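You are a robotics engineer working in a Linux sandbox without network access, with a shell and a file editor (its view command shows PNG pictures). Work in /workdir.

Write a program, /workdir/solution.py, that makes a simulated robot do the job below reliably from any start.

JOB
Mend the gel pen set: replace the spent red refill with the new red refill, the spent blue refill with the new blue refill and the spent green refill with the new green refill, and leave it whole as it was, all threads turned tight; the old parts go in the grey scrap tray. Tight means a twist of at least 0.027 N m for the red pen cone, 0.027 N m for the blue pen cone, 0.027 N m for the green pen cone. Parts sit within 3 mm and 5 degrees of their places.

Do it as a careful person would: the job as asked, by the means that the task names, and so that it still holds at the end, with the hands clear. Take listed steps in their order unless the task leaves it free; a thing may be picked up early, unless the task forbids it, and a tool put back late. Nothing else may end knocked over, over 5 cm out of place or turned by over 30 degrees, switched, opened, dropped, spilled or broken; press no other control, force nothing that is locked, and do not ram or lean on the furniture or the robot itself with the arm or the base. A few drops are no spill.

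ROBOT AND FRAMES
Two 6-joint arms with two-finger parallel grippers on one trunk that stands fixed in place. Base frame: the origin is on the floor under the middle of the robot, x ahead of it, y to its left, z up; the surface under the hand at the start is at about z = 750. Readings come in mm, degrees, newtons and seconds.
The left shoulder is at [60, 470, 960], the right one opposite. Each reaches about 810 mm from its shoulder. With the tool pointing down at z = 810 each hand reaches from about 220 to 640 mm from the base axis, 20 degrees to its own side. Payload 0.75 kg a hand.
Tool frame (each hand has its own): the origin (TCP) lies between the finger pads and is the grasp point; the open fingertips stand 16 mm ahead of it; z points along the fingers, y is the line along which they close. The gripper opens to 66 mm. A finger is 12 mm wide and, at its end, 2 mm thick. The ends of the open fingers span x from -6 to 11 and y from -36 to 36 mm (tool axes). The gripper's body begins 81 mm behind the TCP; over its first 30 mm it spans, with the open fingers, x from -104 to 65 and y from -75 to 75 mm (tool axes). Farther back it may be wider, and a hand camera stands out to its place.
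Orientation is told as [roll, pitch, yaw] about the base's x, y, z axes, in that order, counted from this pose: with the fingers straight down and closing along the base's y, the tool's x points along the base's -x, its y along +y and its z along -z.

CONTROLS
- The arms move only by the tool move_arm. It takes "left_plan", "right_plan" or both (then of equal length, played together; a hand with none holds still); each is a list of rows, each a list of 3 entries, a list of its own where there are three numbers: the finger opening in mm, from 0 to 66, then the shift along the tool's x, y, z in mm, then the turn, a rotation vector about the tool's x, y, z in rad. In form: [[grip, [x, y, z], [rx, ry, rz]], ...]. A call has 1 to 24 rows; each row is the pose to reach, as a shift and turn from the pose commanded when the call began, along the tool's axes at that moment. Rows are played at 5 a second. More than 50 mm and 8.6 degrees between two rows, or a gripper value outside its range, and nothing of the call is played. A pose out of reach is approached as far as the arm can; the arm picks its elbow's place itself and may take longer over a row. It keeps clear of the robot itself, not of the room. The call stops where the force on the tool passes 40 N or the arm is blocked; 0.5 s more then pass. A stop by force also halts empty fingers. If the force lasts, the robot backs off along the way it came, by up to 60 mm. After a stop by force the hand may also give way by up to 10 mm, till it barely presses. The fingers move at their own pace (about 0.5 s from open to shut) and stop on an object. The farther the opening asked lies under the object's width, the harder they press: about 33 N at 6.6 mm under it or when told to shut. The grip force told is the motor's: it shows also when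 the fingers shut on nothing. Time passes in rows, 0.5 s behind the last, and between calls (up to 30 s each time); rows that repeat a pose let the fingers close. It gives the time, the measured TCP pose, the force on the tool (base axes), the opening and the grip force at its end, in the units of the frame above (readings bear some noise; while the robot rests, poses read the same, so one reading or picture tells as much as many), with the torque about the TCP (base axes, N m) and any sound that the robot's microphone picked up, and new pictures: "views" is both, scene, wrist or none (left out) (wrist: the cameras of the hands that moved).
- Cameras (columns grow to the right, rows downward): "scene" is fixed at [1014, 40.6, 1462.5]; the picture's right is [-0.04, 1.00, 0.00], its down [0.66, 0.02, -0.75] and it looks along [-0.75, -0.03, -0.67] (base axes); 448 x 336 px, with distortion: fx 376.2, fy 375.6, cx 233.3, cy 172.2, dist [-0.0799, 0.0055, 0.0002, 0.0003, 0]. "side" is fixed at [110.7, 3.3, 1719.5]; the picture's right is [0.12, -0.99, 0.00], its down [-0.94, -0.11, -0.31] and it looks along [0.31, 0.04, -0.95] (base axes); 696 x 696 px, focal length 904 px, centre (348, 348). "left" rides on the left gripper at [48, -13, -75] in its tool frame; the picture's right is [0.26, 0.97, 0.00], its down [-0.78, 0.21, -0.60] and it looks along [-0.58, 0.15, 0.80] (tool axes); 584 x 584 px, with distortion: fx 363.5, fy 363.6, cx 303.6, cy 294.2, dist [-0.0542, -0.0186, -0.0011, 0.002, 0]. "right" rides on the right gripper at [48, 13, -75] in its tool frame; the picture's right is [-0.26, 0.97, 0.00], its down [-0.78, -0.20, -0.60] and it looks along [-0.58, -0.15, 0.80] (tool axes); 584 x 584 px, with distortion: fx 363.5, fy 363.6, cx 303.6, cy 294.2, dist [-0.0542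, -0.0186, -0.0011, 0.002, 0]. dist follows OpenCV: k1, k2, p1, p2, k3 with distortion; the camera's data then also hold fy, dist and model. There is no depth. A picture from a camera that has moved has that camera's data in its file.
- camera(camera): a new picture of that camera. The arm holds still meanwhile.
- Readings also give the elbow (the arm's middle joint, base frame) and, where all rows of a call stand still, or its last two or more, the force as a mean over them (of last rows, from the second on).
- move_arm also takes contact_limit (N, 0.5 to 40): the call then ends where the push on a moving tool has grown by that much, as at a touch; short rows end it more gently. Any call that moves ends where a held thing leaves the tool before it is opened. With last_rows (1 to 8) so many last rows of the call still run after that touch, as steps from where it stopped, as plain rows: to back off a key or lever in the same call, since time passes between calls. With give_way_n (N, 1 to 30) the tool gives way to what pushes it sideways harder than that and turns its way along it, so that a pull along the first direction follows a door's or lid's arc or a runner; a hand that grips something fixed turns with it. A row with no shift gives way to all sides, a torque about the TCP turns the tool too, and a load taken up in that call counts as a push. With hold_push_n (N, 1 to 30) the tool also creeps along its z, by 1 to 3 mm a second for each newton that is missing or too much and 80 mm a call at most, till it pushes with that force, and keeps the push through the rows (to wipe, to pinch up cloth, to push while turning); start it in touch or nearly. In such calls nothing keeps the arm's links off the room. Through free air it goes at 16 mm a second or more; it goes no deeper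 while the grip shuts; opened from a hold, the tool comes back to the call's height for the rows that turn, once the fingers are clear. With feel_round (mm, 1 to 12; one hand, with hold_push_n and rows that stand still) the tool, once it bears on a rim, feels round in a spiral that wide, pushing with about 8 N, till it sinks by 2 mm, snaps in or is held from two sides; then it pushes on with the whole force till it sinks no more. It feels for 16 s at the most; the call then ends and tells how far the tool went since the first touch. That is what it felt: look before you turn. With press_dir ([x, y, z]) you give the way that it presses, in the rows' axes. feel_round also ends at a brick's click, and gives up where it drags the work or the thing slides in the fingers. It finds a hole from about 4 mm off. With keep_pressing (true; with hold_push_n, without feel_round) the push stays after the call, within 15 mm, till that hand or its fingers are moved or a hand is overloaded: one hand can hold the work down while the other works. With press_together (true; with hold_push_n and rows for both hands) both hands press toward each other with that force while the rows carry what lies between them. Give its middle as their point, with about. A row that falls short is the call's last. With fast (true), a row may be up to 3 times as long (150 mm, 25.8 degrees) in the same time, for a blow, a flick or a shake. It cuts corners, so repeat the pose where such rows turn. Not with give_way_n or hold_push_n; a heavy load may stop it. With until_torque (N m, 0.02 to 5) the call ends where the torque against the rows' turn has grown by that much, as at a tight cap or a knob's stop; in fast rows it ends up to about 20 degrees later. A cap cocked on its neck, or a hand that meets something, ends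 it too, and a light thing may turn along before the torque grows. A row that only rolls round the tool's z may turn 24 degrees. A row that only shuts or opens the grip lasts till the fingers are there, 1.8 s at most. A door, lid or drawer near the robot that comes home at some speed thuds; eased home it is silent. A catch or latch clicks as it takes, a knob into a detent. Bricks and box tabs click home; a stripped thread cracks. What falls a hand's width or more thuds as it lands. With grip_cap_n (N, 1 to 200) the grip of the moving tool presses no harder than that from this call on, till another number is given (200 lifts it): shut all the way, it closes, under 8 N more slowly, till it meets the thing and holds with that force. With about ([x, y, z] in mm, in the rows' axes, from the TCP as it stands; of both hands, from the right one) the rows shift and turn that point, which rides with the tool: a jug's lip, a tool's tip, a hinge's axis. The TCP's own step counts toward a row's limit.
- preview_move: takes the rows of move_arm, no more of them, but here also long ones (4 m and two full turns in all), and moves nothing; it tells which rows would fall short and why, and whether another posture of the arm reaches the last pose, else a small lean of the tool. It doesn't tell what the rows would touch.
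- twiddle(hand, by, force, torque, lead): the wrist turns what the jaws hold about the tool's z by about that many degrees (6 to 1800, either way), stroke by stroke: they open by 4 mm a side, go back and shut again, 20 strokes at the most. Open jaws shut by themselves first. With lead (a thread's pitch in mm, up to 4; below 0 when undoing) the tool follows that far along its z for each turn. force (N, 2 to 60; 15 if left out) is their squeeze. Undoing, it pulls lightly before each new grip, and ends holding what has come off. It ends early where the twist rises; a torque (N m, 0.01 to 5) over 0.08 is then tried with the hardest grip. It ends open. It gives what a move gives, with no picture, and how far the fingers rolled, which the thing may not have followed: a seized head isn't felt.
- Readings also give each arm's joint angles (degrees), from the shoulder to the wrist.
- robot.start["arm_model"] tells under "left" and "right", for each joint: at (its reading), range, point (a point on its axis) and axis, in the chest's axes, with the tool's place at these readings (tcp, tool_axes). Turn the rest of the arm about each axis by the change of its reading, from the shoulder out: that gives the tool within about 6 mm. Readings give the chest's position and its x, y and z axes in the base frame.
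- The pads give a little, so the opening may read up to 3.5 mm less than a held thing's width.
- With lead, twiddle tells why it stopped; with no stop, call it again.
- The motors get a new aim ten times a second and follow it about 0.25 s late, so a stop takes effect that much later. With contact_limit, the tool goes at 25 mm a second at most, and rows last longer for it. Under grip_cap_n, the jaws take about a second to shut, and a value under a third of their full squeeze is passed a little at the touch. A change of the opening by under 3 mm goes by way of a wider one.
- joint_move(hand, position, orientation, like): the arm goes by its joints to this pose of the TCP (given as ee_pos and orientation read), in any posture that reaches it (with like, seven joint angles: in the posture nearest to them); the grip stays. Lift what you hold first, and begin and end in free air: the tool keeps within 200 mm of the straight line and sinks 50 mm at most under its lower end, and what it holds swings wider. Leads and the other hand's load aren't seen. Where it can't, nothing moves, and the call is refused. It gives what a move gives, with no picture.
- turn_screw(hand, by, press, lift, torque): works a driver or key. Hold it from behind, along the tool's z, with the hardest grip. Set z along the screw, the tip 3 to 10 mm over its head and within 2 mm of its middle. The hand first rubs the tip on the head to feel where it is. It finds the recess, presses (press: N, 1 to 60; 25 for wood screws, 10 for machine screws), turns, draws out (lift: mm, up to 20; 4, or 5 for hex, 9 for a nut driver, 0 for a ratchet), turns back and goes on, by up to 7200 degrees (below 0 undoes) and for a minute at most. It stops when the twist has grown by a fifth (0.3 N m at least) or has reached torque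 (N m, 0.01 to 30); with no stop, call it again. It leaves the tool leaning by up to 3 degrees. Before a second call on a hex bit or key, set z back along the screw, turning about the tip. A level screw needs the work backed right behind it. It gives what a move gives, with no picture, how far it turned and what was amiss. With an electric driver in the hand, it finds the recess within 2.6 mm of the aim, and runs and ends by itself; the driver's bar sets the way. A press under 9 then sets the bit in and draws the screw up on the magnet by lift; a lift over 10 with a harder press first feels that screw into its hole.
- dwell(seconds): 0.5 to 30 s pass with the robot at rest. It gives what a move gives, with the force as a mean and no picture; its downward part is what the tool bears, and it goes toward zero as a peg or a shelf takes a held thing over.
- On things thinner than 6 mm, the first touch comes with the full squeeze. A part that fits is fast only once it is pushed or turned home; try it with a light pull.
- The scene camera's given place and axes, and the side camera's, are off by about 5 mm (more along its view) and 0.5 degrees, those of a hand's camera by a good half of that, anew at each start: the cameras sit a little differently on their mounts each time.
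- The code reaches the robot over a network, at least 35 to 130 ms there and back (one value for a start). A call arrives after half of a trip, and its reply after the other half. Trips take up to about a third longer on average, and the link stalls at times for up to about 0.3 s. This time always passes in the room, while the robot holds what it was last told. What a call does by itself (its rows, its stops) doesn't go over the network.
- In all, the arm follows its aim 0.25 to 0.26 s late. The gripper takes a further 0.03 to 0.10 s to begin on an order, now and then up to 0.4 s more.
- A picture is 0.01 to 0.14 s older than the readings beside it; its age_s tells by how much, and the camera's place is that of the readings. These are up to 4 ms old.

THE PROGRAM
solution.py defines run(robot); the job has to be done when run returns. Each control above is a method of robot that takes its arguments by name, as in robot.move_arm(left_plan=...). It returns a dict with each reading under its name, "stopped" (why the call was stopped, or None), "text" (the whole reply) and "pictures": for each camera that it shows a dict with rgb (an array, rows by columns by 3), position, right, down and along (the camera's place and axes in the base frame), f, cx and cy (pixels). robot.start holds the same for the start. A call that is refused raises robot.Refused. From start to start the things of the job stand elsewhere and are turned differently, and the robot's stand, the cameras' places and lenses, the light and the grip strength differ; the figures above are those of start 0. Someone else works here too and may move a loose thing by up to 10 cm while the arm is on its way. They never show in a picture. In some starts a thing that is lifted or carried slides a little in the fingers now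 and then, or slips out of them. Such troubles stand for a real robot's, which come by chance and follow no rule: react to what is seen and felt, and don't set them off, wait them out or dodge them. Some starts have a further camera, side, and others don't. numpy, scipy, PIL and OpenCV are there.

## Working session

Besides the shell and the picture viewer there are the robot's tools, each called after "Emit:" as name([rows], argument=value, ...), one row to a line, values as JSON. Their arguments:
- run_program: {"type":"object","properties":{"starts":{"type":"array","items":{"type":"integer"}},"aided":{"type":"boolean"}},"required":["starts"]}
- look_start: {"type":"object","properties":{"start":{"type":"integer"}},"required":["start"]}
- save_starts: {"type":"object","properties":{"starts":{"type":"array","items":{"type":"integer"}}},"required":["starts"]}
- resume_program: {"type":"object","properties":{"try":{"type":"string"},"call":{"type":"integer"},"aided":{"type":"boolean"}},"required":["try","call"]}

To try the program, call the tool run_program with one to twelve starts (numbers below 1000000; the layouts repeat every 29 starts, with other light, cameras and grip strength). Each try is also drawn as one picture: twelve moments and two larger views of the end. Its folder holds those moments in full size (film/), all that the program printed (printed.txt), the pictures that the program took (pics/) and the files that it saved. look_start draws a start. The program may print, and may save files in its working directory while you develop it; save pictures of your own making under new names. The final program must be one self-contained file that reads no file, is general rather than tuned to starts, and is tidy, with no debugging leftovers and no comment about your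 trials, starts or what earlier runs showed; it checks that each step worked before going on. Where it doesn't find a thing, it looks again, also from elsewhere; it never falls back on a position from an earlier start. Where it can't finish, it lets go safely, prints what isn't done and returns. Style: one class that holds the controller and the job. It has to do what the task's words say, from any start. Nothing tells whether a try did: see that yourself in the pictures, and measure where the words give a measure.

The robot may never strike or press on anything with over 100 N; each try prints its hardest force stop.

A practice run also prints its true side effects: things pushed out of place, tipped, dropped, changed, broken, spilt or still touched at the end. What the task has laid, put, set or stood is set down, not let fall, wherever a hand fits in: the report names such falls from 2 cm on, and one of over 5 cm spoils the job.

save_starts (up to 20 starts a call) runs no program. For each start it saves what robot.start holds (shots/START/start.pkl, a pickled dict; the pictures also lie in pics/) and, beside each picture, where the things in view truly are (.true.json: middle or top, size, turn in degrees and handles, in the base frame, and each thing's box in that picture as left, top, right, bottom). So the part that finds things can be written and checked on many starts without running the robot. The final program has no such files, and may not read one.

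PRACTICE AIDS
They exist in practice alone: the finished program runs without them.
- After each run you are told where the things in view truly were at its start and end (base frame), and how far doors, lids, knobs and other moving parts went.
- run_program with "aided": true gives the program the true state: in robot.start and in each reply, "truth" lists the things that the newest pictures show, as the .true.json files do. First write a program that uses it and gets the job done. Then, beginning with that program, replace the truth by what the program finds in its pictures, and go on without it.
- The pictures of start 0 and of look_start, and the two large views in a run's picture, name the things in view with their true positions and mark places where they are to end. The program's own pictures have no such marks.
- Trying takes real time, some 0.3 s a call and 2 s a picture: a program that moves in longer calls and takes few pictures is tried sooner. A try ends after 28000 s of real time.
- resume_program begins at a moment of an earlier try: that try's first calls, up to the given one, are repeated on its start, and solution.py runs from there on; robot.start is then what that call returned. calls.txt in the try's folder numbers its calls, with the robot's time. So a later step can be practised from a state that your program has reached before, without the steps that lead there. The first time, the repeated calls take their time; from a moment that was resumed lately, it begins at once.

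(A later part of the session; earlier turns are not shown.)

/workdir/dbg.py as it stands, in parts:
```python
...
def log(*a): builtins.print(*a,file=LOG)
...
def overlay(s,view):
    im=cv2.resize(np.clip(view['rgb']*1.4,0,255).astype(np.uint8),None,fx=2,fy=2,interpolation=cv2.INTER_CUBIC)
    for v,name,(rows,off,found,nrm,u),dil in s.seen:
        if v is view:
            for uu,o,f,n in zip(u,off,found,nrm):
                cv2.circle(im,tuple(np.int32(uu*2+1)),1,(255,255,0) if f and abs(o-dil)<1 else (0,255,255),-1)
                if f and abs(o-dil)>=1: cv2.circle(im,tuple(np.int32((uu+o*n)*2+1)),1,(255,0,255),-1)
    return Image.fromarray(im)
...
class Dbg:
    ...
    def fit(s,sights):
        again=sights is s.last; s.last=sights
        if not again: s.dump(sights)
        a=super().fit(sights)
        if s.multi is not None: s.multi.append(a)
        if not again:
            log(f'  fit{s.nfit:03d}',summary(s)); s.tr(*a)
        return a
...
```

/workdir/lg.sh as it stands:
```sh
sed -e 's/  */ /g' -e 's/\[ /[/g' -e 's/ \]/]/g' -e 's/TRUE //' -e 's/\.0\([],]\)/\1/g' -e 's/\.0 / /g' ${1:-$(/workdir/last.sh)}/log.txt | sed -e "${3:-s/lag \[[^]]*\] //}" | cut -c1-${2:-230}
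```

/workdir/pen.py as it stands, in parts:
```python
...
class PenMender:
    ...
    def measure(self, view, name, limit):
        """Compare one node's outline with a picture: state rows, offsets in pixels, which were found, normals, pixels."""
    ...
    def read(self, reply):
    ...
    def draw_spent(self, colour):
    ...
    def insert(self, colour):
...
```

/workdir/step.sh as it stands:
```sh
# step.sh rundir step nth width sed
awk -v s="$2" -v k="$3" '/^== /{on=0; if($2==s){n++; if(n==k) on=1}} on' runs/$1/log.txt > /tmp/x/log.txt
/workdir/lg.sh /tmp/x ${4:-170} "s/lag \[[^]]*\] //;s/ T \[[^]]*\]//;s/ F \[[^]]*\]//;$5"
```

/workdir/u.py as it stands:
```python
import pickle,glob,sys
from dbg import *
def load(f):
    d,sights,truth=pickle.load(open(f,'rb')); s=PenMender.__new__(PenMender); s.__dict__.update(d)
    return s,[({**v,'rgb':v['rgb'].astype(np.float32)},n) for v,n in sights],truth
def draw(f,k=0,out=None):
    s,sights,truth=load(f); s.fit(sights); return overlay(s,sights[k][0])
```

View /workdir/m.png

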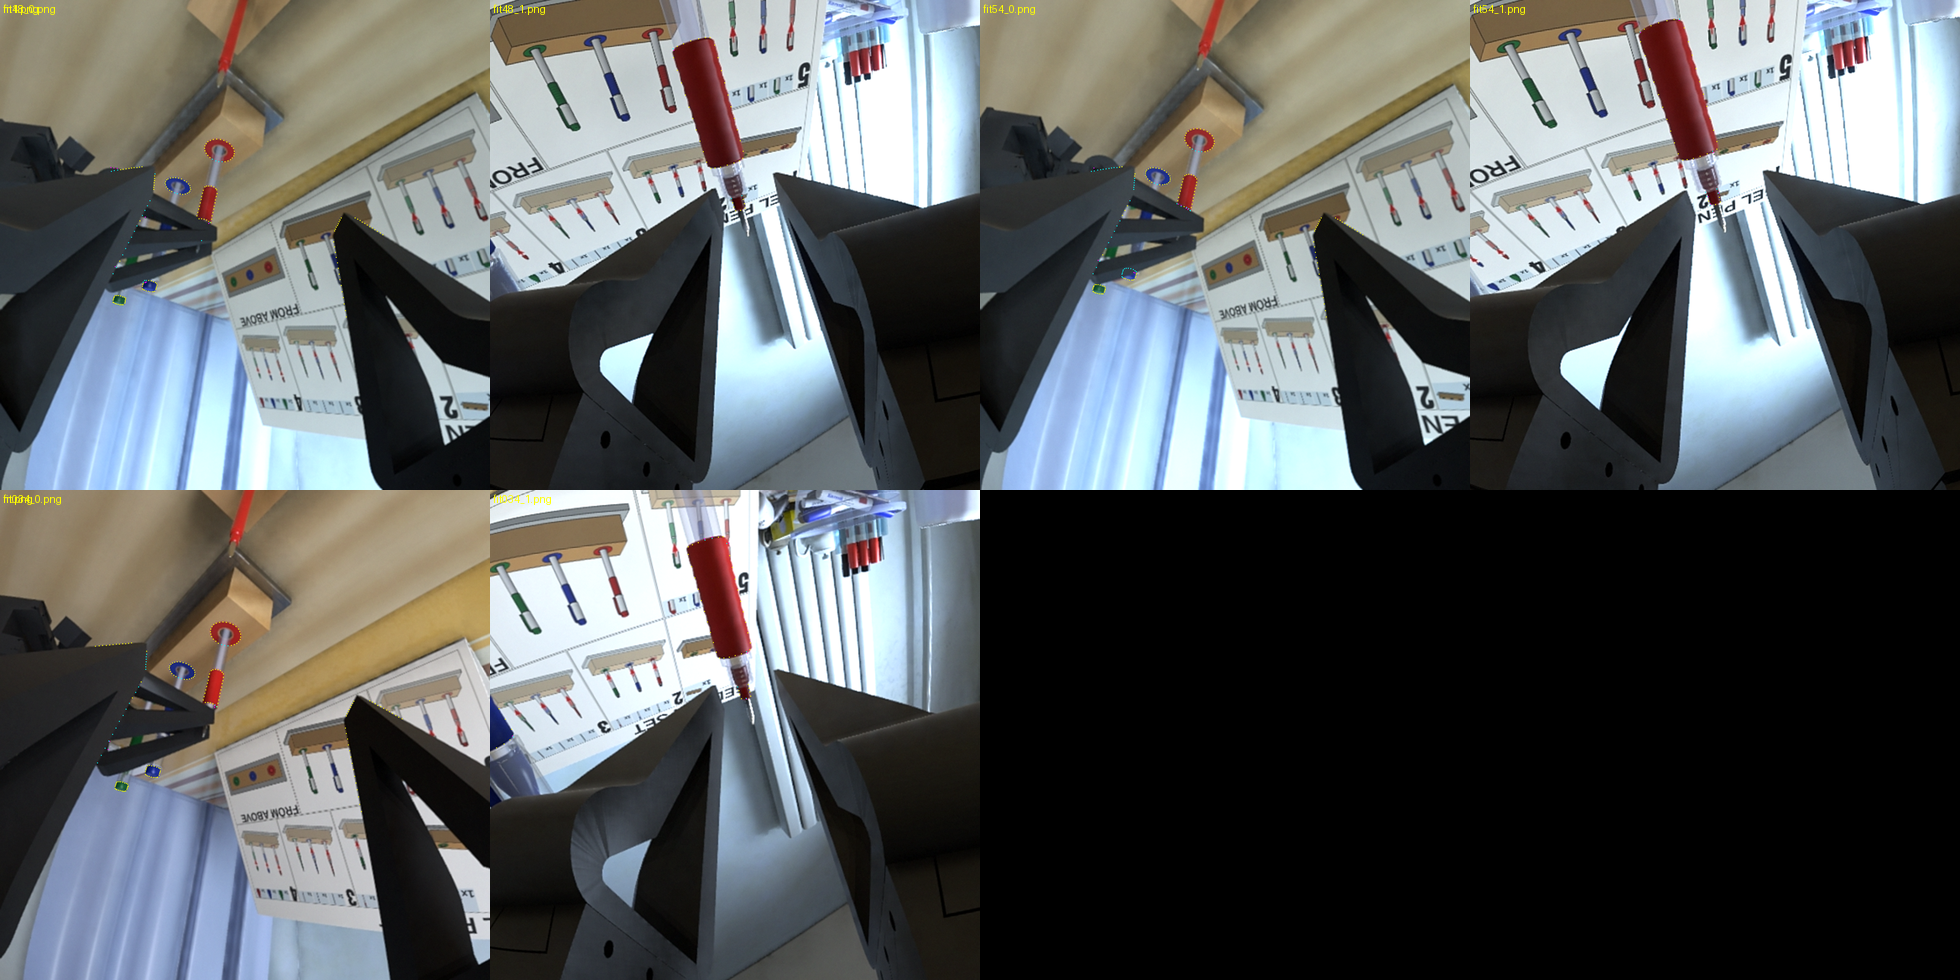

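```bash
cd /workdir && cat > /tmp/x/cam.py <<'E'
import sys; sys.path.insert(0,'/workdir')
from u import *
import re
for d in sorted(glob.glob('runs/037_*'))+sorted(glob.glob('runs/035_*')):
    L=open(d+'/log.txt').read()
    cal=re.findall(r'R:righ (\d+/\d+)',L)
    m=re.search(r'== draw_spent.*?fit(\d+)',L,re.S)
    s,sights,truth=load(f'{d}/fit{m[1]}.pkl'); s.fit(sights); v=sights[1][0]
    n=s.nodes['right camera']; sd=np.sqrt(np.diag(s.cov)[n['at']])[:3]
    rows,off,found,nrm,u=s.measure(v,'right',12)
    nl=s.nodes['left camera']
    print(d[-3:],cal,'R cam',n['p'].round(1),'sd',sd.round(1),'L cam',nl['p'].round(1),'finger off',[ '%.1f'%np.median(off[a:b][found[a:b]]) if found[a:b].any() else '-' for a,b in ((0,8),(8,22),(22,34),(34,42),(42,56),(56,68))], 'w',s.arm['right']['width'])
E
python3 /tmp/x/cam.py; sed -n 1,16p runs/037_start175/log.txt | cut -c1-140
```

```text
172 ['67/68'] R cam [ 47.2  12.9 -73.9] sd [0.3 0.3 0.2] L cam [ 46.9 -11.4 -69.8] finger off ['1.3', '-0.2', '-1.4', '-0.2', '-0.5', '-0.6'] w 19.8
173 ['67/68'] R cam [ 47.5  14.5 -73.5] sd [0.3 0.3 0.2] L cam [ 51.8 -12.5 -77.5] finger off ['0.3', '-0.2', '-1.0', '0.3', '-0.1', '-0.5'] w 20.1
174 ['68/68'] R cam [ 52.2  16.4 -80.3] sd [0.3 0.3 0.3] L cam [ 49.6 -12.6 -76. ] finger off ['0.2', '0.2', '-1.3', '-', '-0.1', '-0.5'] w 20.0
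175 ['58/68'] R cam [ 45.4  14.7 -67.7] sd [0.3 0.3 0.4] L cam [ 53.8 -12.  -77.2] finger off ['4.2', '-0.8', '5.3', '-', '1.2', '-4.5'] w 19.6
176 ['66/68'] R cam [ 50.   16.  -74.9] sd [0.3 0.3 0.3] L cam [ 45.9 -14.2 -70.3] finger off ['-0.2', '-0.5', '-1.3', '5.1', '0.0', '-0.6'] w 20.1
177 ['67/68'] R cam [ 46.5  10.2 -73.2] sd [0.3 0.3 0.2] L cam [ 47.8 -13.3 -77.1] finger off ['-0.6', '-0.6', '-0.3', '-0.6', '-1.1', '-0.0'] w 19.6
178 ['67/68'] R cam [ 51.3  13.2 -76.4] sd [0.3 0.3 0.3] L cam [ 49.6 -14.5 -75. ] finger off ['0.6', '0.1', '-1.2', '0.6', '0.3', '-0.7'] w 20.3
179 ['67/68'] R cam [ 47.2  12.6 -67.1] sd [0.3 0.3 0.2] L cam [ 45.6 -11.7 -70.8] finger off ['4.7', '-0.1', '-1.2', '0.2', '-0.0', '-0.7'] w 19.9
180 ['65/68'] R cam [ 49.6  14.4 -73.1] sd [0.3 0.3 0.3] L cam [ 52.2 -13.7 -75.9] finger off ['0.4', '-1.8', '-1.5', '0.5', '0.0', '-0.5'] w 20.1
181 ['68/68'] R cam [ 47.6  12.5 -77.4] sd [0.3 0.3 0.3] L cam [ 50.2 -11.5 -79.6] finger off ['0.1', '-0.1', '-0.6', '0.2', '-0.1', '-0.2'] w 19.9
182 ['68/68'] R cam [ 49.9  13.2 -76.9] sd [0.3 0.3 0.3] L cam [ 54.4 -12.1 -80.2] finger off ['1.4', '-3.0', '-0.6', '-0.3', '-0.6', '-0.3'] w 19.7
183 ['64/68'] R cam [ 51.4  10.9 -76.1] sd [0.3 0.3 0.3] L cam [ 46.6 -10.2 -69.5] finger off ['0.1', '0.2', '-0.9', '0.2', '-0.1', '-0.5'] w 19.8
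160 ['66/68'] R cam [ 48.2  17.2 -77.8] sd [0.3 0.3 0.3] L cam [ 54.8 -10.7 -75.8] finger off ['-0.0', '-0.2', '-1.0', '-0.0', '-0.4', '-0.1'] w 19.8
161 ['64/68'] R cam [ 49.9  10.8 -73.6] sd [0.3 0.3 0.2] L cam [ 50.  -12.7 -74.9] finger off ['0.0', '-0.2', '-0.7', '0.2', '0.2', '-0.5'] w 19.9
162 ['67/68'] R cam [ 43.4  15.6 -72.4] sd [0.3 0.3 0.2] L cam [ 50.3 -11.9 -80.1] finger off ['0.2', '-0.1', '-0.8', '0.5', '0.2', '-0.1'] w 20.2
163 ['67/68'] R cam [ 49.7  12.3 -78. ] sd [0.3 0.3 0.3] L cam [ 48.4 -11.2 -72.9] finger off ['-0.5', '-0.7', '-0.3', '-0.2', '-0.5', '-0.2'] w 19.8
164 ['68/68'] R cam [ 46.9  11.  -76.6] sd [0.3 0.3 0.3] L cam [ 47.3 -13.7 -73.2] finger off ['0.3', '0.4', '-0.6', '1.5', '2.4', '-0.4'] w 20.1
165 ['67/68'] R cam [ 50.8  16.6 -77. ] sd [0.3 0.3 0.3] L cam [ 50.8 -10.5 -77. ] finger off ['0.2', '-0.0', '-0.8', '0.3', '0.0', '-0.1'] w 19.9
166 ['66/68'] R cam [ 48.4  13.8 -72.8] sd [0.3 0.3 0.2] L cam [ 44.7 -12.3 -70.3] finger off ['0.0', '-2.9', '-0.9', '-0.1', '-0.5', '-0.2'] w 19.7
167 ['65/68'] R cam [ 51.3  13.9 -80.5] sd [0.3 0.3 0.3] L cam [ 46.7 -12.1 -77.5] finger off ['-0.0', '-0.5', '-0.6', '0.1', '-0.2', '-0.3'] w 19.9
168 ['68/68'] R cam [ 47.1  12.  -77.4] sd [0.3 0.3 0.3] L cam [ 50.3 -16.6 -76.6] finger off ['0.3', '0.1', '-1.0', '4.6', '0.1', '-0.6'] w 20.1
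169 ['67/68'] R cam [ 50.    9.2 -75.3] sd [0.3 0.3 0.2] L cam [ 51.8 -12.7 -76.4] finger off ['-0.5', '-0.4', '-0.6', '3.2', '-0.6', '-0.3'] w 19.7
170 ['65/68'] R cam [ 51.5  10.6 -78.7] sd [0.3 0.3 0.3] L cam [ 56.2 -14.5 -79.5] finger off ['3.8', '-0.1', '-0.8', '0.4', '-0.2', '-0.6'] w 19.8
171 ['66/68'] R cam [ 49.2  12.5 -73.2] sd [0.3 0.3 0.3] L cam [ 49.4 -13.8 -76.5] finger off ['0.6', '0.0', '-1.5', '0.2', '1.5', '-0.8'] w 20.1
== survey
  seektray 0.13 [ 498. -226.] -90
  seektray 0.10 [ 378. -286.] 6
  seektray 0.12 [504. 360.] -75
  seektray 0.30 [ 390. -304.] 0
  1 swing  l t   5.2 p [ 331.8   57.5 1037.4] lag [-0.4  0.4  0.1  0.  -0.1 -0. ] F [ 0.2 -1.   3.8] T [0.16, 0.18, 0.05] B 3.2 w 66.0 0.0  
  fit001 L:stan 74/84 L:rbarr 30/34 L:rcap 19/24 L:bbarr 21/21 L:gbarr 30/34
  fit002 L:left 65/68
  3 swing  l t   8.1 p [ 262.   161.4 1043.6] lag [-0.2 -0.2 -0.2 -0.3  0.1 -0. ] F [ 3.9 -7.3  3.2] T [0.15, 0.0, 0.02] B 0.9 w 66.0 0.0  
  fit003 L:rrefi 51/54
  fit004 L:brefi 51/54
  fit005 L:grefi 51/54
  8 swing  l t  15.9 p [ 300.   257.6 1007.9] lag [ 0.2  0.4  0.3 -0.1  0.1 -0.2] F [-1.2  0.9  0.6] T [-0.09, -0.2, -0.06] B 1.5 w 66.0 0.1
  9 swing  r t  18.2 p [ 348.  -110.3 1035.6] lag [ 0.   0.2 -0.6  0.2 -0.2  0.1] F [-5.9 -7.7 -2.2] T [-0.21, 0.22, -0.06] B -1.2 w 65.9 0.
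  fit006 R:stan 74/84 R:rbarr 30/34 R:bbarr 29/34 R:bcap 22/24 R:gbarr 29/34 R:gcap 21/24
  fit007 R:righ 58/68
```

```bash
cd /workdir && cat > /tmp/x/cal.py <<'E'
import sys; sys.path.insert(0,'/workdir')
from u import *
s,sights,t=load('runs/037_start175/fit007.pkl'); v=sights[0][0]
print(s.nodes['right camera']['p'])
u0=s.measure(v,'right',30)[4]
s.fit(sights); print(s.nodes['right camera']['p'])
im=np.array(overlay(s,v))
for uu in u0: cv2.circle(im,tuple(np.int32(uu*2+1)),1,(0,255,0),-1)
Image.fromarray(im[250:800]).resize((1752,825)).save('m.png')
E
python3 /tmp/x/cal.py
```

```text
[ 43.92  17.37 -73.55]
[ 45.1   14.93 -66.25]
```

View /workdir/m.png

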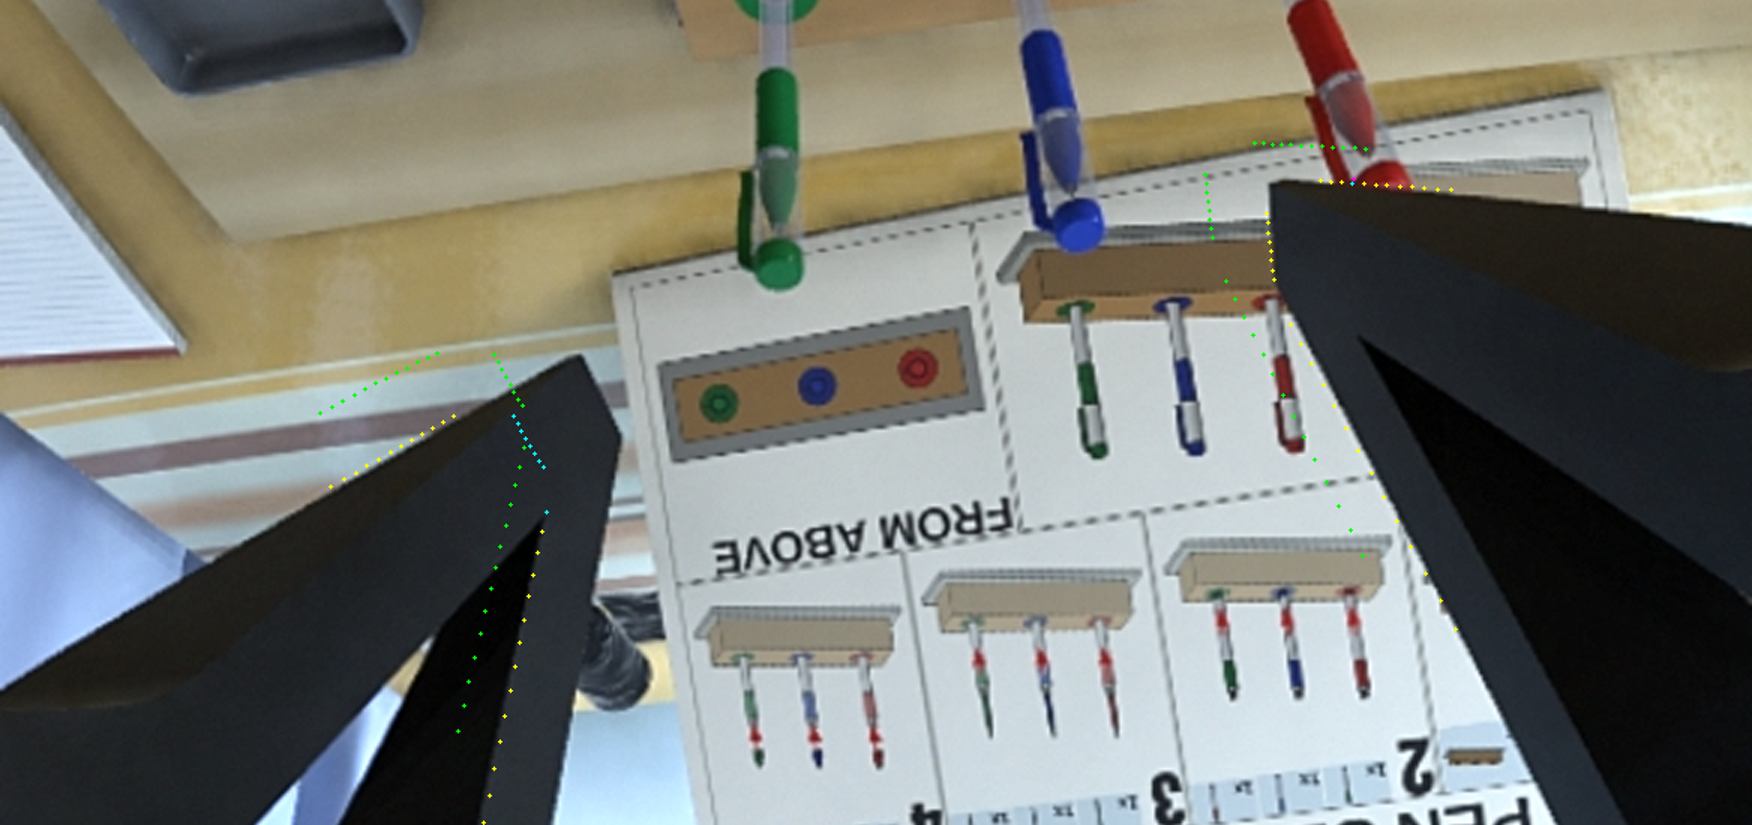

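```bash
cd /workdir && grep -h -A12 '"gel pen work board"' shots/0/pics/000_scene.true.json | tr -d ' \n' | cut -c1-300; echo; python3 - <<'E'
import json,glob
for f in ['shots/0/pics/000_scene.true.json','shots/1/pics/000_scene.true.json','shots/15/pics/000_scene.true.json']:
    j=json.load(open(f)); j=j if isinstance(j,list) else j.get('things')
    for t in j:
        if 'pen ' not in t['name'] or 'board' in t['name'] or 'stand' in t['name']:
            if 'refill' not in t['name'] or 'block' in t['name']: print(f[6:8],t)
E
grep "^==\|^PRINT" runs/037_start178/log.txt | head -40 | tr '\n' ';' | cut -c1-900; echo; ./step.sh 037_start178 cone_on 1 170 | head -70
```

```text
0/ {'name': 'grey scrap tray', 'top': [390.0, -205.0, 763.0], 'size': [84.0, 174.0], 'yaw': -90.0}
1/ {'name': 'grey scrap tray', 'top': [390.0, -305.0, 763.0], 'size': [84.0, 174.0], 'yaw': -90.0}
1/ {'name': 'gel pen work board', 'centre': [400.0, -70.0, 774.0], 'size': [640.0, 330.0, 49.0], 'yaw': -90.0, 'tilt': 0, 'foot_top_z': [750.0, 799.0], 'box': [80, 160, 367, 314]}
15 {'name': 'grey scrap tray', 'top': [348.0, -63.0, 763.0], 'size': [84.0, 174.0], 'yaw': 173.0}
15 {'name': 'grey scrap tray', 'centre': [348.0, -63.0, 770.0], 'size': [90.0, 180.0, 22.0], 'yaw': 173.0, 'tilt': 0, 'foot_top_z': [759.0, 781.0], 'box': [162, 217, 220, 292]}
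== survey;== grip_barrel red;== to_work red;== uncap red;== park red;== to_work red;== uncone red;== park red;== put_back red;== draw_spent red;== scrap red;== grip_barrel red;== to_work red;== fetch_refill red;== insert red;== cone_on red;PRINT Trouble with the red pen: the red cone is not where it was.;== recover red;== to_work red;== cone_on red;PRINT Trouble with the red pen: the red cone is not where it was.;== recover red;== to_work red;== cone_on red;PRINT Trouble with the red pen: the red cone is not where it was.;== recover red;== to_work red;PRINT Trouble with the red pen: the red barrel does not reach the board.;== recover red;== to_work red;PRINT Trouble with the red pen: the red barrel does not reach the board.;== recover red;== to_work red;PRINT Trouble with the red pen: the red barrel does not reach the board.;== recover red;== to_work red;PRINT Trouble with the red pen: t

== cone_on red
219 swing l t 258.6 p [286.9 174. 951.6] B -1 w 21.5 0.2 
220 move l t 260.2 p [285.8 174.1 828.6] B 3.2 w 21.5 0.1 
 fit055 L:rcone 40/42
 red cone [285, 174, 768] y 97 t 0 est mid [286. 174. 768.7] tilt [0. 0.]
222 move l t 261.9 p [286.1 176.1 781.] B 2.7 w 21.5 0.1 
 fit056 L:rcone 0/42
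 red cone [257, 99, 768] y 96 t 0 est mid [286. 174. 768.7] tilt [0. 0.]
 fit057 L:rcone 0/42
 red cone [257, 99, 768] y 96 t 0 est mid [286. 174. 768.7] tilt [0. 0.]
MARK 16_cone_on call 224
PRINT Trouble with the red pen: the red cone is not where it was.
```

```bash
cd /workdir && for a in "recover 1" "to_work 4" "cone_on 2" "recover 2" "to_work 5" "cone_on 3" "recover 3"; do ./step.sh 037_start178 $a 150 | grep -v "MARK" | grep -v "red refill \[" ; done | head -130
```

```text
== recover red
225 fingersl t 263.4 p [285.6 176.2 780.6] B -1.9 w 21.5 0 
226 move l t 265.3 p [284. 176.5 950.1] B -3.5 w 21.5 0.1 
227 swing l t 266.9 p [298.2 257.8 1011.7] B -0.4 w 21.5 0.1 
228 swing l t 271.3 p [344. 129.4 1035.3] B -1.6 w 21.5 0.1 
 fit058 L:stan 78/84 L:bbarr 30/34 L:gbarr 30/34 L:gcap 21/24
230 swing l t 273.4 p [258.5 275.3 1043.9] B 0.4 w 21.5 0 
 fit059 L:rcap 23/24
 red cap [285, 222, 777] y -81 t 0 est mid [285.8 224.5 777.6] tilt [0. 0.] yaw -81
232 swing l t 274.9 p [260.1 223.5 1037.6] B -1 w 21.5 0 
 fit060 L:rcone 0/28
 red cone [257, 99, 768] y 96 t 0 est mid [286. 174. 768.7] tilt [0. 0.]
 fit061 L:rcone 42/42
 red cone [257, 99, 768] y 96 t 0 est mid [258.1 101.4 768.7] tilt [-0. -0.]
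== to_work red
235 move r t 276 p [322.8 62.9 849.2] B -6.1 w 9.8 28.2 
236 move r t 276.8 p [323.6 63. 847.9] B 3.7 w 9.8 27.8 
237 move r t 277.6 p [323.6 63.5 846.5] B 3.5 w 9.8 27.6 
238 move r t 278.3 p [324. 64.1 846.5] B 5.1 w 9.8 28.1 
239 move r t 279.3 p [324.2 64.3 846.4] B 5.7 w 9.8 27.9 
240 swing l t 283.9 p [332.5 71.2 946.3] B -1.1 w 21.5 0.1 
 fit062 L:rbarr 20/39 R:rbarr 14/22
 red barrel [330, 71, 820] y -66 t 1 est mid [330.8 71.9 819.6] tilt [-0.6 -0.6]
 held red barrel [34, 17, 35, 33, 29, 32, 33, 34, 33] slide -0.1 pivot -0.1 
== cone_on red
243 swing l t 286.1 p [258.1 102. 950.7] B -0.9 w 21.5 0 
244 move l t 287.7 p [257. 103. 828.3] B 2.1 w 21.5 0 
 fit063 L:rcone 33/42
 red cone [257, 99, 768] y 96 t 0 est mid [257.4 99.9 768.7] tilt [-0. -0.1]
246 move l t 289.4 p [265.5 95.1 799.9] B 27.7 w 21.5 0.1 
 fit064 
 red cone [257, 99, 768] y 96 t 0 est mid [258. 100.7 768.7] tilt [-0. -0.1]
 fit065 
 red cone [257, 99, 768] y 96 t 0 est mid [258.2 101. 768.7] tilt [-0. -0.1]
PRINT Trouble with the red pen: the red cone is not where it was.
== recover red
249 fingersl t 290.8 p [267.4 94.9 800.9] B 3.3 w 21.5 0 
250 move l t 292.8 p [266.3 98.4 948.5] B -3.7 w 21.5 0.1 
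251 swing l t 294.9 p [299. 260. 1013.7] B -0.8 w 21.5 0.1 
252 swing l t 299.5 p [341.7 131.5 1035.8] B -1.1 w 21.5 0.1 
 fit066 L:stan 78/84 L:bbarr 30/34 L:gbarr 30/34 L:gcap 21/24
254 swing l t 301.7 p [258.6 275.1 1043.1] B -0.4 w 21.5 0 
 fit067 L:rcap 23/24
 red cap [285, 222, 777] y -81 t 0 est mid [285.4 225.6 777.6] tilt [0. 0.] yaw -81
256 swing l t 303.6 p [260.9 151.9 1035.4] B -0.9 w 21.5 0.1 
 fit068 L:rcone 28/28
 red cone [257, 99, 768] y 96 t 0 est mid [259. 100.5 768.7] tilt [0. -0.2]
== to_work red
258 move r t 304.5 p [321.7 63.6 848.8] B -6.1 w 9.9 28 
259 move r t 305.2 p [321.6 62.2 847.8] B 3.2 w 9.9 28.1 
260 move r t 306 p [322.5 61.7 845.4] B 2.7 w 9.9 27.6 
261 move r t 306.8 p [322.6 61.9 844.1] B 3.1 w 9.9 27.6 
262 move r t 307.6 p [323.1 62.9 844.] B 5.2 w 9.9 27.6 
263 move r t 308.7 p [322.9 64.2 843.7] B 5.4 w 9.9 28.1 
264 move r t 309.7 p [323.3 64.7 843.6] B 6.3 w 9.9 27.5 
265 swing l t 314.1 p [331.6 69.7 948.4] B -2.1 w 21.5 0.1 
 fit069 L:rbarr 18/38 R:rbarr 8/23
 red barrel [327, 71, 820] y -63 t 2 est mid [329. 71.2 820.8] tilt [0.8 0.4]
 held red barrel [26, 15, 25, 27, 21, 14, 28, 28, 29] slide 2.1 pivot 1.8 
== cone_on red
268 swing l t 316.3 p [259. 99.3 949.9] B 0.3 w 21.5 0.1 
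269 move l t 317.9 p [259.1 103.3 829.8] B 3.1 w 21.5 0 
 fit070 L:rcone 32/42
 red cone [257, 99, 768] y 96 t 0 est mid [256.9 99.3 768.7] tilt [0. -0.3]
271 move l t 319.8 p [263.8 97.3 797.5] B 23.5 w 21.5 0 
 fit071 
 red cone [257, 99, 768] y 96 t 0 est mid [257.1 99.6 768.7] tilt [0. -0.3]
 fit072 
 red cone [257, 99, 768] y 96 t 0 est mid [257.1 99.7 768.7] tilt [0. -0.3]
PRINT Trouble with the red pen: the red cone is not where it was.
== recover red
274 fingersl t 321.2 p [264.9 97.5 800.2] B 4.1 w 21.5 0 
275 move l t 323.2 p [263.8 102.3 949.3] B -5 w 21.5 0 
276 swing l t 325.2 p [298.7 258.6 1015.1] B 0.5 w 21.5 0 
277 swing l t 329.6 p [340.2 130.4 1035.] B -0.7 w 21.5 0.1 
 fit073 L:stan 78/84 L:bbarr 30/34 L:gbarr 29/34 L:gcap 21/24
279 swing l t 331.7 p [258.2 277.1 1043.1] B -0.5 w 21.5 0 
 fit074 L:rcap 23/24
 red cap [285, 222, 777] y -81 t 0 est mid [284.4 225.2 777.6] tilt [0. 0.] yaw -81
281 swing l t 333.6 p [260.5 147.2 1035.7] B -2.5 w 21.5 0 
 fit075 L:rcone 27/28
 red cone [257, 99, 768] y 96 t 0 est mid [257.4 100.5 768.7] tilt [0. -0.4]
```

```bash
cd /workdir && ./step.sh 037_start178 to_work 6 150 | grep -v "MARK" | grep -v "red refill \[" | cut -c1-130| head -64; echo ...; ./step.sh 037_start178 put_back 2 150 | grep -v "red refill \[" | head -24;  tail -32 runs/037_start178/log.txt | cut -c1-200
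```

```text
== to_work red
283 move r t 334.5 p [325.2 64.9 845.4] B -6.6 w 9.8 28 
284 move r t 335.2 p [324.8 65.6 847.3] B 2.8 w 9.8 28 
285 move r t 336.3 p [324.3 64.7 843.9] B 4 w 9.8 27.3 
286 move r t 337 p [324.5 64.5 843.5] B 4.3 w 9.8 28 
287 move r t 338 p [324.5 64.6 843.5] B 3 w 9.8 28.4 
288 move r t 339 p [324.8 64.7 843.5] B 3.5 w 9.8 28.4 
289 move r t 340 p [324.8 64.7 843.9] B 3.4 w 9.8 28 
290 move r t 341.1 p [324.9 64.6 843.8] B 3.2 w 9.8 27.6 
291 move r t 342.3 p [325.2 65. 843.2] B 4 w 9.8 27.7 
292 move r t 343.5 p [324.2 66. 843.9] B 3 w 9.8 28 
293 move r t 344.9 p [324. 66.2 845.1] B 3.9 w 9.8 28.5 
294 move r t 346.3 p [324.6 65.8 843.8] B 4.3 w 9.8 28.3 
295 move r t 347.6 p [324.6 66.2 844.] B 3.7 w 9.8 27.7 
296 swing l t 352.1 p [331.2 70.8 948.3] B -1 w 21.5 0 
 fit076 L:rbarr 15/37 R:rbarr 6/23
 red barrel [329, 73, 821] y -62 t 2 est mid [329.6 71.8 821.5] tilt [-0.4 -0.4]
 held red barrel [22, 15, 22, 21, 18, 20, 24, 23, 24] slide 0.5 pivot 1 
299 move r t 353.4 p [324. 66.7 868.7] B -6.1 w 9.8 27.9 
300 move r t 355 p [328.2 63.2 848.2] B 3.5 w 9.8 27.9 
301 move r t 356 p [327.7 64. 845.9] B 2.8 w 9.8 27.7 
302 move r t 357 p [327.8 64.1 846.1] B 3.5 w 9.8 27.5 
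303 move r t 358 p [328.2 63.1 845.3] B 3.5 w 9.8 28.5 
304 move r t 359 p [327.7 63.3 843.6] B 2.6 w 9.8 27.9 
305 move r t 359.9 p [328.4 63.4 845.3] B 3.5 w 9.8 27.8 
306 move r t 361.1 p [329.6 62.7 844.9] B 1.3 w 9.8 28.1 
307 move r t 362.3 p [330.7 62.1 846.7] B 3.7 w 9.8 27.8 
308 move r t 363.7 p [332.3 61.3 844.5] B 3.4 w 9.8 28.2 
309 move r t 365 p [333.2 61. 845.4] B 3.3 w 9.8 28.1 
310 move r t 366.6 p [333.7 60.6 845.] B 3.4 w 9.8 27.8 
311 move r t 368.2 p [334.6 60. 847.8] B 2.8 w 9.8 28 
 fit077 L:rbarr 16/30 R:rbarr 10/23
 red barrel [340, 67, 825] y -64 t 3 est mid [340. 65.3 824.9] tilt [-1.4 -1.4]
 held red barrel [26, 24, 26, 26, 17, 20, 27, 25, 25] slide -0.1 pivot -0 
314 move r t 369.7 p [334.4 61.7 871.4] B -6.2 w 9.8 27.7 
315 move r t 371.5 p [325.4 64.8 867.4] B 4.1 w 9.8 27.8 
316 move r t 373.1 p [325.6 64.3 866.] B 3.2 w 9.8 28.3 
317 move r t 374.6 p [325.5 63.8 863.3] B 3.6 w 9.8 28 
318 move r t 376.2 p [324.3 64.4 860.9] B 4 w 9.8 28.3 
319 move r t 377.8 p [325.2 64.7 859.9] B 3.5 w 9.8 28.1 
320 move r t 379.4 p [326. 62.6 858.] B 4.4 w 9.8 28 
321 move r t 381 p [325.3 64.7 855.5] B 4.2 w 9.8 27.7 
322 move r t 382.6 p [325.3 64.4 855.7] B 2.9 w 9.8 28 
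323 move r t 384.1 p [324.8 63.4 850.6] B 3.1 w 9.8 28.2 
324 move r t 385.7 p [325.5 64.2 849.7] B 3.8 w 9.8 28.3 
325 move r t 387.3 p [325.3 63.9 848.8] B 3.2 w 9.8 28.2 
326 move r t 388.9 p [325.8 65. 849.2] B 3.7 w 9.8 28.6 
 fit078 L:rbarr 19/37 R:rbarr 14/23
 red barrel [330, 72, 826] y -63 t 3 est mid [330.3 70.3 826.2] tilt [-0.4 -1.5]
 held red barrel [32, 23, 33, 32, 20, 32, 31, 29, 28] slide -0.2 pivot 0.5 
PRINT Trouble with the red pen: the red barrel does not reach the board.
...
== put_back red
607 swing l t 861.2 p [300.2 260.2 1010.8] B -0.6 w 21.5 0.1 
608 move r t 863 p [326.4 71.6 935.6] B -6.2 w 9.8 28.3 
609 move r t 865 p [453.4 142.4 941.8] B 2.8 w 9.8 27.8 
611 swing l t 872.5 p [414.5 253.9 951.3] B 2.5 w 66.1 0 
 fit112 L:rbarr 35/38 L:stan 66/71 L:bbarr 32/34 L:gbarr 15/18 L:left 63/68 R:rbarr 17/23
 red barrel [461, 148, 918] y -74 t 3 est mid [460.7 149.3 919.2] tilt [-0.2 -2.9]
 held red barrel [52, 35, 52, 53, 39, 54, 53, 52, 52] slide -0.2 pivot 0.3 
 fit113 L:stan 66/71 L:rbarr 36/38 L:bbarr 32/34 L:gbarr 15/18 L:left 62/68
 red barrel [461, 148, 918] y -74 t 3 est mid [460.8 149.2 919.1] tilt [-0.2 -2.9]
615 move r t 876.8 p [450.5 148.4 928.5] B 3.3 w 9.8 28.3 
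 fit114 L:rbarr 36/39 L:stan 66/71 L:bbarr 23/23 L:left 60/68
 red barrel [458, 153, 905] y -74 t 2 est mid [457.7 154. 905.8] tilt [-1.2 -2.2]
617 move r t 878 p [452.1 144.5 929.2] B 3 w 9.8 28 
618 move r t 879 p [449.5 141. 928.1] B 2.9 w 9.8 27.7 
619 move r t 880.1 p [450.4 137.5 932.5] B 3.2 w 9.8 28.6 
620 move r t 881 p [448.6 134.5 931.7] B 3.1 w 9.8 27.7 
621 move r t 882 p [445.9 130.5 930.] B 2.7 w 9.8 28.2 
622 move r t 883.1 p [443.9 126.9 926.7] B 3.9 w 9.8 28.4 
623 move r t 884.1 p [441.8 122.6 927.9] B 2.3 w 9.8 28.1 
624 move r t 885.1 p [441. 116.9 918.4] B 3.6 w 9.8 28.2 
 miss [-2. -2.1 -41.6] steps 8
 fit115 L:rbarr 38/38 L:stan 66/71 L:bbarr 32/34 L:bcap 0/11 L:gcap 23/24 L:left 60/68
 red barrel [451, 128, 899] y -71 t 25 est mid [451. 129.6 899.9] tilt [-10.2 -21.9]
2019 move   r t2570.3 p [432.3  96.1 950.7] lag [  0.1  34.7 -41.8  -0.7  -7.2   0.1] F [ -5.9 -12.    6.8] T [-0.18, 0.01, 0.09] B 6.3 w 6.6 27.4  
2021 move   r t2576.9 p [431.   96.8 954.5] lag [  0.   38.1 -47.7  -0.2 -10.   -1.1] F [-2.3 -2.1  4.4] T [-0.15, 0.09, 0.06] B 4.1 w 6.6 28.0  
2023 move   r t2583.7 p [431.   96.6 954. ] lag [ -0.   38.4 -48.   -0.4  -9.9  -1.2] F [-1.6 -3.5  4.8] T [-0.19, 0.05, 0.09] B 4.5 w 6.6 28.4  
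2025 move   r t2590.7 p [431.1  94.9 953.1] lag [ -0.   38.3 -47.8  -0.6 -10.3  -1. ] F [2.2 3.2 2.1] T [-0.19, 0.09, 0.1] B 1.8 w 6.6 27.8  
2025 fingersr t2590.7 p [431.1  94.9 953.1] lag [ -0.   38.3 -47.8  -0.6 -10.3  -1. ] F [2.2 3.2 2.1] T [-0.19, 0.09, 0.1] B 1.8 w 6.6 27.8  
PRINT The right hand does not get clear: row 1 steps farther than a row can; nothing moved.
Traceback (most recent call last):
  File "/workdir/pen.py", line 1339, in let_go
    self.fingers(hand, max(self.arm[hand]["grip"], 22))
    ~~~~~~~~~~~~^^^^^^^^^^^^^^^^^^^^^^^^^^^^^^^^^^^^^^^
  File "/workdir/pen.py", line 867, in fingers
    self.play(hand, [self.relax(hand)] * 3, [self.arm[hand]["grip"]] * 2 + [opening], **options)
    ~~~~~~~~~^^^^^^^^^^^^^^^^^^^^^^^^^^^^^^^^^^^^^^^^^^^^^^^^^^^^^^^^^^^^^^^^^^^^^^^^^^^^^^^^^^^
  File "/workdir/dbg.py", line 83, in play
    try: return super().play(h,*a,**k)
                ~~~~~~~~~~~~^^^^^^^^^^
  File "/workdir/pen.py", line 527, in play
    stopped = self.read(self.robot.move_arm(**{hand + "_plan": rows}, **options))["stopped"]
                        ~~~~~~~~~~~~~~~~~~~^^^^^^^^^^^^^^^^^^^^^^^^^^^^^^^^^^^^^
  File "/workdir/dbg.py", line 30, in f
    out=getattr(s.r,k)(**a); s.n+=1; return out
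Refused: row 1 steps farther than a row can; nothing moved

MARK 42_let_go call 2025
PRINT The red pen: the cone is not tight; the cap is not snapped on; the pen is not in the stand.
PRINT The blue pen: the spent refill is not in the tray; the new refill is not in the pen; the cone is not tight; the cap is not snapped on.
PRINT The green pen: the spent refill is not in the tray; the new refill is not in the pen; the cone is not tight; the cap is not snapped on.
```

```bash
cd /workdir && awk '$1+0>=234 && $1+0<=330 && / r t/' runs/037_start178/log.txt | cut -c1-150 | sed 's/ T \[[^]]*\]//;s/  */ /g' | head -62
```

```text
235 move r t 276.0 p [322.8 62.9 849.2] lag [-0.1 -1.1 0.3 -0.4 0.3 0.2] F [ 2.4 8. -7.5] B -6.1 w 9.8 28.2 
236 move r t 276.8 p [323.6 63. 847.9] lag [-0. 0.8 -0.8 -0. 0.4 0.2] F [-1.3 -6.8 5.3] B 3.7 w 9.8 27.8 
237 move r t 277.6 p [323.6 63.5 846.5] lag [ 0.2 0.8 -0.6 0. 0.3 0.4] F [-0.7 -7.2 5.2] B 3.5 w 9.8 27.6 
238 move r t 278.3 p [324. 64.1 846.5] lag [ 0.1 0.9 -0.5 -0. 0.2 0.4] F [-1.8 -6.6 6.8] B 5.1 w 9.8 28.1 
239 move r t 279.3 p [324.2 64.3 846.4] lag [ 0.1 1. -0.5 0.2 -0. 0.4] F [-3.3 -7.2 7.6] B 5.7 w 9.8 27.9 
258 move r t 304.5 p [321.7 63.6 848.8] lag [ 0. -1.2 0.5 -0.3 -0.3 0.1] F [ 2.4 7. -7.8] B -6.1 w 9.9 28.0 
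259 move r t 305.2 p [321.6 62.2 847.8] lag [-0.4 0.7 0.2 -0.7 0.2 0.7] F [2.2 3.2 2.8] B 3.2 w 9.9 28.1 
260 move r t 306.0 p [322.5 61.7 845.4] lag [-0.2 0.7 -0.6 -0.3 0.2 0.5] F [-2.9 -6.8 4.2] B 2.7 w 9.9 27.6 
261 move r t 306.8 p [322.6 61.9 844.1] lag [ 0.1 0.8 -0.5 -0.3 0.4 0.7] F [-2.1 -7.7 5. ] B 3.1 w 9.9 27.6 
262 move r t 307.6 p [323.1 62.9 844. ] lag [-0.1 0.9 -0.3 -0.7 0.3 0.9] F [-2.6 -6. 6.9] B 5.2 w 9.9 27.6 
263 move r t 308.7 p [322.9 64.2 843.7] lag [ 0.1 1. -0.3 0.2 0.4 0.3] F [-1.8 -6.3 7.1] B 5.4 w 9.9 28.1 
264 move r t 309.7 p [323.3 64.7 843.6] lag [ 0.2 1.1 -0.2 0.4 0.4 0.1] F [-2.6 -6.7 8.1] B 6.3 w 9.9 27.5 
283 move r t 334.5 p [325.2 64.9 845.4] lag [ 0.1 -1.3 0.7 -0.3 0.4 0.2] F [ 3. 7.1 -8. ] B -6.6 w 9.8 28.0 
284 move r t 335.2 p [324.8 65.6 847.3] lag [ 0.2 0.6 0.3 -0.1 0.4 0.3] F [-0.4 0.2 3. ] B 2.8 w 9.8 28.0 
285 move r t 336.3 p [324.3 64.7 843.9] lag [ 0.2 0.6 -0.2 0.2 0.4 0.1] F [-0.9 -5.6 5.4] B 4.0 w 9.8 27.3 
286 move r t 337.0 p [324.5 64.5 843.5] lag [ 0.2 0.7 -0.3 0. 0.3 0.6] F [-1. -4.1 5.5] B 4.3 w 9.8 28.0 
287 move r t 338.0 p [324.5 64.6 843.5] lag [ 0.2 1. -0.4 0.2 0.3 0.6] F [-1.2 -5.1 4.3] B 3.0 w 9.8 28.4 
288 move r t 339.0 p [324.8 64.7 843.5] lag [ 0.1 1.3 -0.5 -0. 0.6 0.8] F [-1.6 -3.8 4.5] B 3.5 w 9.8 28.4 
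289 move r t 340.0 p [324.8 64.7 843.9] lag [ 0.2 1.7 -0.6 -0.1 0.7 0.9] F [-1.3 -3.4 4.5] B 3.4 w 9.8 28.0 
290 move r t 341.1 p [324.9 64.6 843.8] lag [ 0.2 1.9 -0.7 -0. 0.5 0.9] F [-1.8 -5.7 4.5] B 3.2 w 9.8 27.6 
291 move r t 342.3 p [325.2 65. 843.2] lag [ 0.2 2.1 -0.8 0.1 0.7 0.9] F [-1.7 -6.5 5.7] B 4.0 w 9.8 27.7 
292 move r t 343.5 p [324.2 66. 843.9] lag [ 0.3 2.4 -0.9 0.6 0.7 0.9] F [-0.6 -0.2 3.3] B 3.0 w 9.8 28.0 
293 move r t 344.9 p [324. 66.2 845.1] lag [ 0.3 2.7 -1.1 0.7 0.6 0.7] F [-1.2 -3.5 4.9] B 3.9 w 9.8 28.5 
294 move r t 346.3 p [324.6 65.8 843.8] lag [ 0.3 2.8 -1.1 0.7 0.5 0.8] F [-2.1 -4.9 5.7] B 4.3 w 9.8 28.3 
295 move r t 347.6 p [324.6 66.2 844. ] lag [ 0.4 3.1 -1.3 0.9 0.7 0.9] F [-2.4 -5.1 5.1] B 3.7 w 9.8 27.7 
299 move r t 353.4 p [324. 66.7 868.7] lag [ 0.3 1.7 -0.6 0.9 0.6 0.5] F [ 2.8 7.3 -7.5] B -6.1 w 9.8 27.9 
300 move r t 355.0 p [328.2 63.2 848.2] lag [ 0.5 3.2 -1.4 0.7 0.6 0.9] F [-1.4 -6.6 4.9] B 3.5 w 9.8 27.9 
301 move r t 356.0 p [327.7 64. 845.9] lag [ 0.5 3.4 -1.4 0.4 0.8 1.1] F [-1.6 -5.3 3.7] B 2.8 w 9.8 27.7 
302 move r t 357.0 p [327.8 64.1 846.1] lag [ 0.5 3.6 -1.5 0.4 1.3 1.2] F [-1.6 -4.4 4.7] B 3.5 w 9.8 27.5 
303 move r t 358.0 p [328.2 63.1 845.3] lag [ 0.6 3.6 -1.7 0.6 0.7 1.2] F [-1.3 -5.7 5. ] B 3.5 w 9.8 28.5 
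304 move r t 359.0 p [327.7 63.3 843.6] lag [ 0.5 3.8 -1.7 0.5 0.5 1.4] F [-1.1 -5.9 3.6] B 2.6 w 9.8 27.9 
305 move r t 359.9 p [328.4 63.4 845.3] lag [ 0.6 4.1 -1.9 0.7 0.7 1.1] F [-3.1 -5.7 4.7] B 3.5 w 9.8 27.8 
306 move r t 361.1 p [329.6 62.7 844.9] lag [ 0.7 4.4 -2. 0.8 0.5 1. ] F [-2.1 -4.4 2. ] B 1.3 w 9.8 28.1 
307 move r t 362.3 p [330.7 62.1 846.7] lag [ 0.8 4.7 -2.2 0.8 0.5 1.1] F [-0.4 -4.4 4.8] B 3.7 w 9.8 27.8 
308 move r t 363.7 p [332.3 61.3 844.5] lag [ 1.1 4.9 -2.3 0.9 0.6 1.3] F [-1.8 -7.4 4.8] B 3.4 w 9.8 28.2 
309 move r t 365.0 p [333.2 61. 845.4] lag [ 1.1 5.2 -2.3 0.8 0.7 1.3] F [-0.9 -6.6 4.8] B 3.3 w 9.8 28.1 
310 move r t 366.6 p [333.7 60.6 845. ] lag [ 1.1 5.5 -2.5 0.6 0.7 1.4] F [-1.5 -7.2 5.1] B 3.4 w 9.8 27.8 
311 move r t 368.2 p [334.6 60. 847.8] lag [ 1.3 6. -2.8 0.9 0.5 1.5] F [-1.3 -3.9 3.8] B 2.8 w 9.8 28.0 
314 move r t 369.7 p [334.4 61.7 871.4] lag [ 1.2 4. -1.7 0.8 0.5 1.1] F [ 3.7 8. -7.8] B -6.2 w 9.8 27.7 
315 move r t 371.5 p [325.4 64.8 867.4] lag [ 1.1 5.7 -2.4 0.5 0.9 1.8] F [-1.8 -7.8 5.6] B 4.1 w 9.8 27.8 
316 move r t 373.1 p [325.6 64.3 866. ] lag [ 0.9 5.8 -2.5 0.4 0.8 1.6] F [-1.7 -6.9 4.3] B 3.2 w 9.8 28.3 
317 move r t 374.6 p [325.5 63.8 863.3] lag [ 0.9 5.7 -2.6 0.3 0.5 1.5] F [-1.7 -7.5 5.2] B 3.6 w 9.8 28.0 
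318 move r t 376.2 p [324.3 64.4 860.9] lag [ 0.9 5.8 -2.7 0.7 0.5 1.4] F [-2.8 -7.7 5.5] B 4.0 w 9.8 28.3 
319 move r t 377.8 p [325.2 64.7 859.9] lag [ 1. 5.8 -2.6 0.9 0.7 1.3] F [-2.5 -7.6 4.6] B 3.5 w 9.8 28.1 
320 move r t 379.4 p [326. 62.6 858. ] lag [ 0.9 5.9 -2.9 0.5 0.4 1.5] F [-1.8 -8. 5.8] B 4.4 w 9.8 28.0 
321 move r t 381.0 p [325.3 64.7 855.5] lag [ 1. 5.8 -2.7 0.8 0.6 1.5] F [-2.5 -7.7 5.4] B 4.2 w 9.8 27.7 
322 move r t 382.6 p [325.3 64.4 855.7] lag [ 1.1 6. -2.8 1.1 0.6 1.2] F [-1.7 -5.1 3.7] B 2.9 w 9.8 28.0 
323 move r t 384.1 p [324.8 63.4 850.6] lag [ 1.1 5.9 -3. 1. 0.5 1.3] F [-1.9 -7.3 4.4] B 3.1 w 9.8 28.2 
324 move r t 385.7 p [325.5 64.2 849.7] lag [ 1.2 5.8 -2.8 1.2 0.5 1.2] F [-2. -7.1 5.5] B 3.8 w 9.8 28.3 
325 move r t 387.3 p [325.3 63.9 848.8] lag [ 1.1 6.2 -3. 0.9 0.6 1.4] F [-2.9 -6.8 4.4] B 3.2 w 9.8 28.2 
326 move r t 388.9 p [325.8 65. 849.2] lag [ 1.2 6.2 -2.9 0.9 0.8 1.4] F [-2.9 -6.7 5.3] B 3.7 w 9.8 28.6 
```

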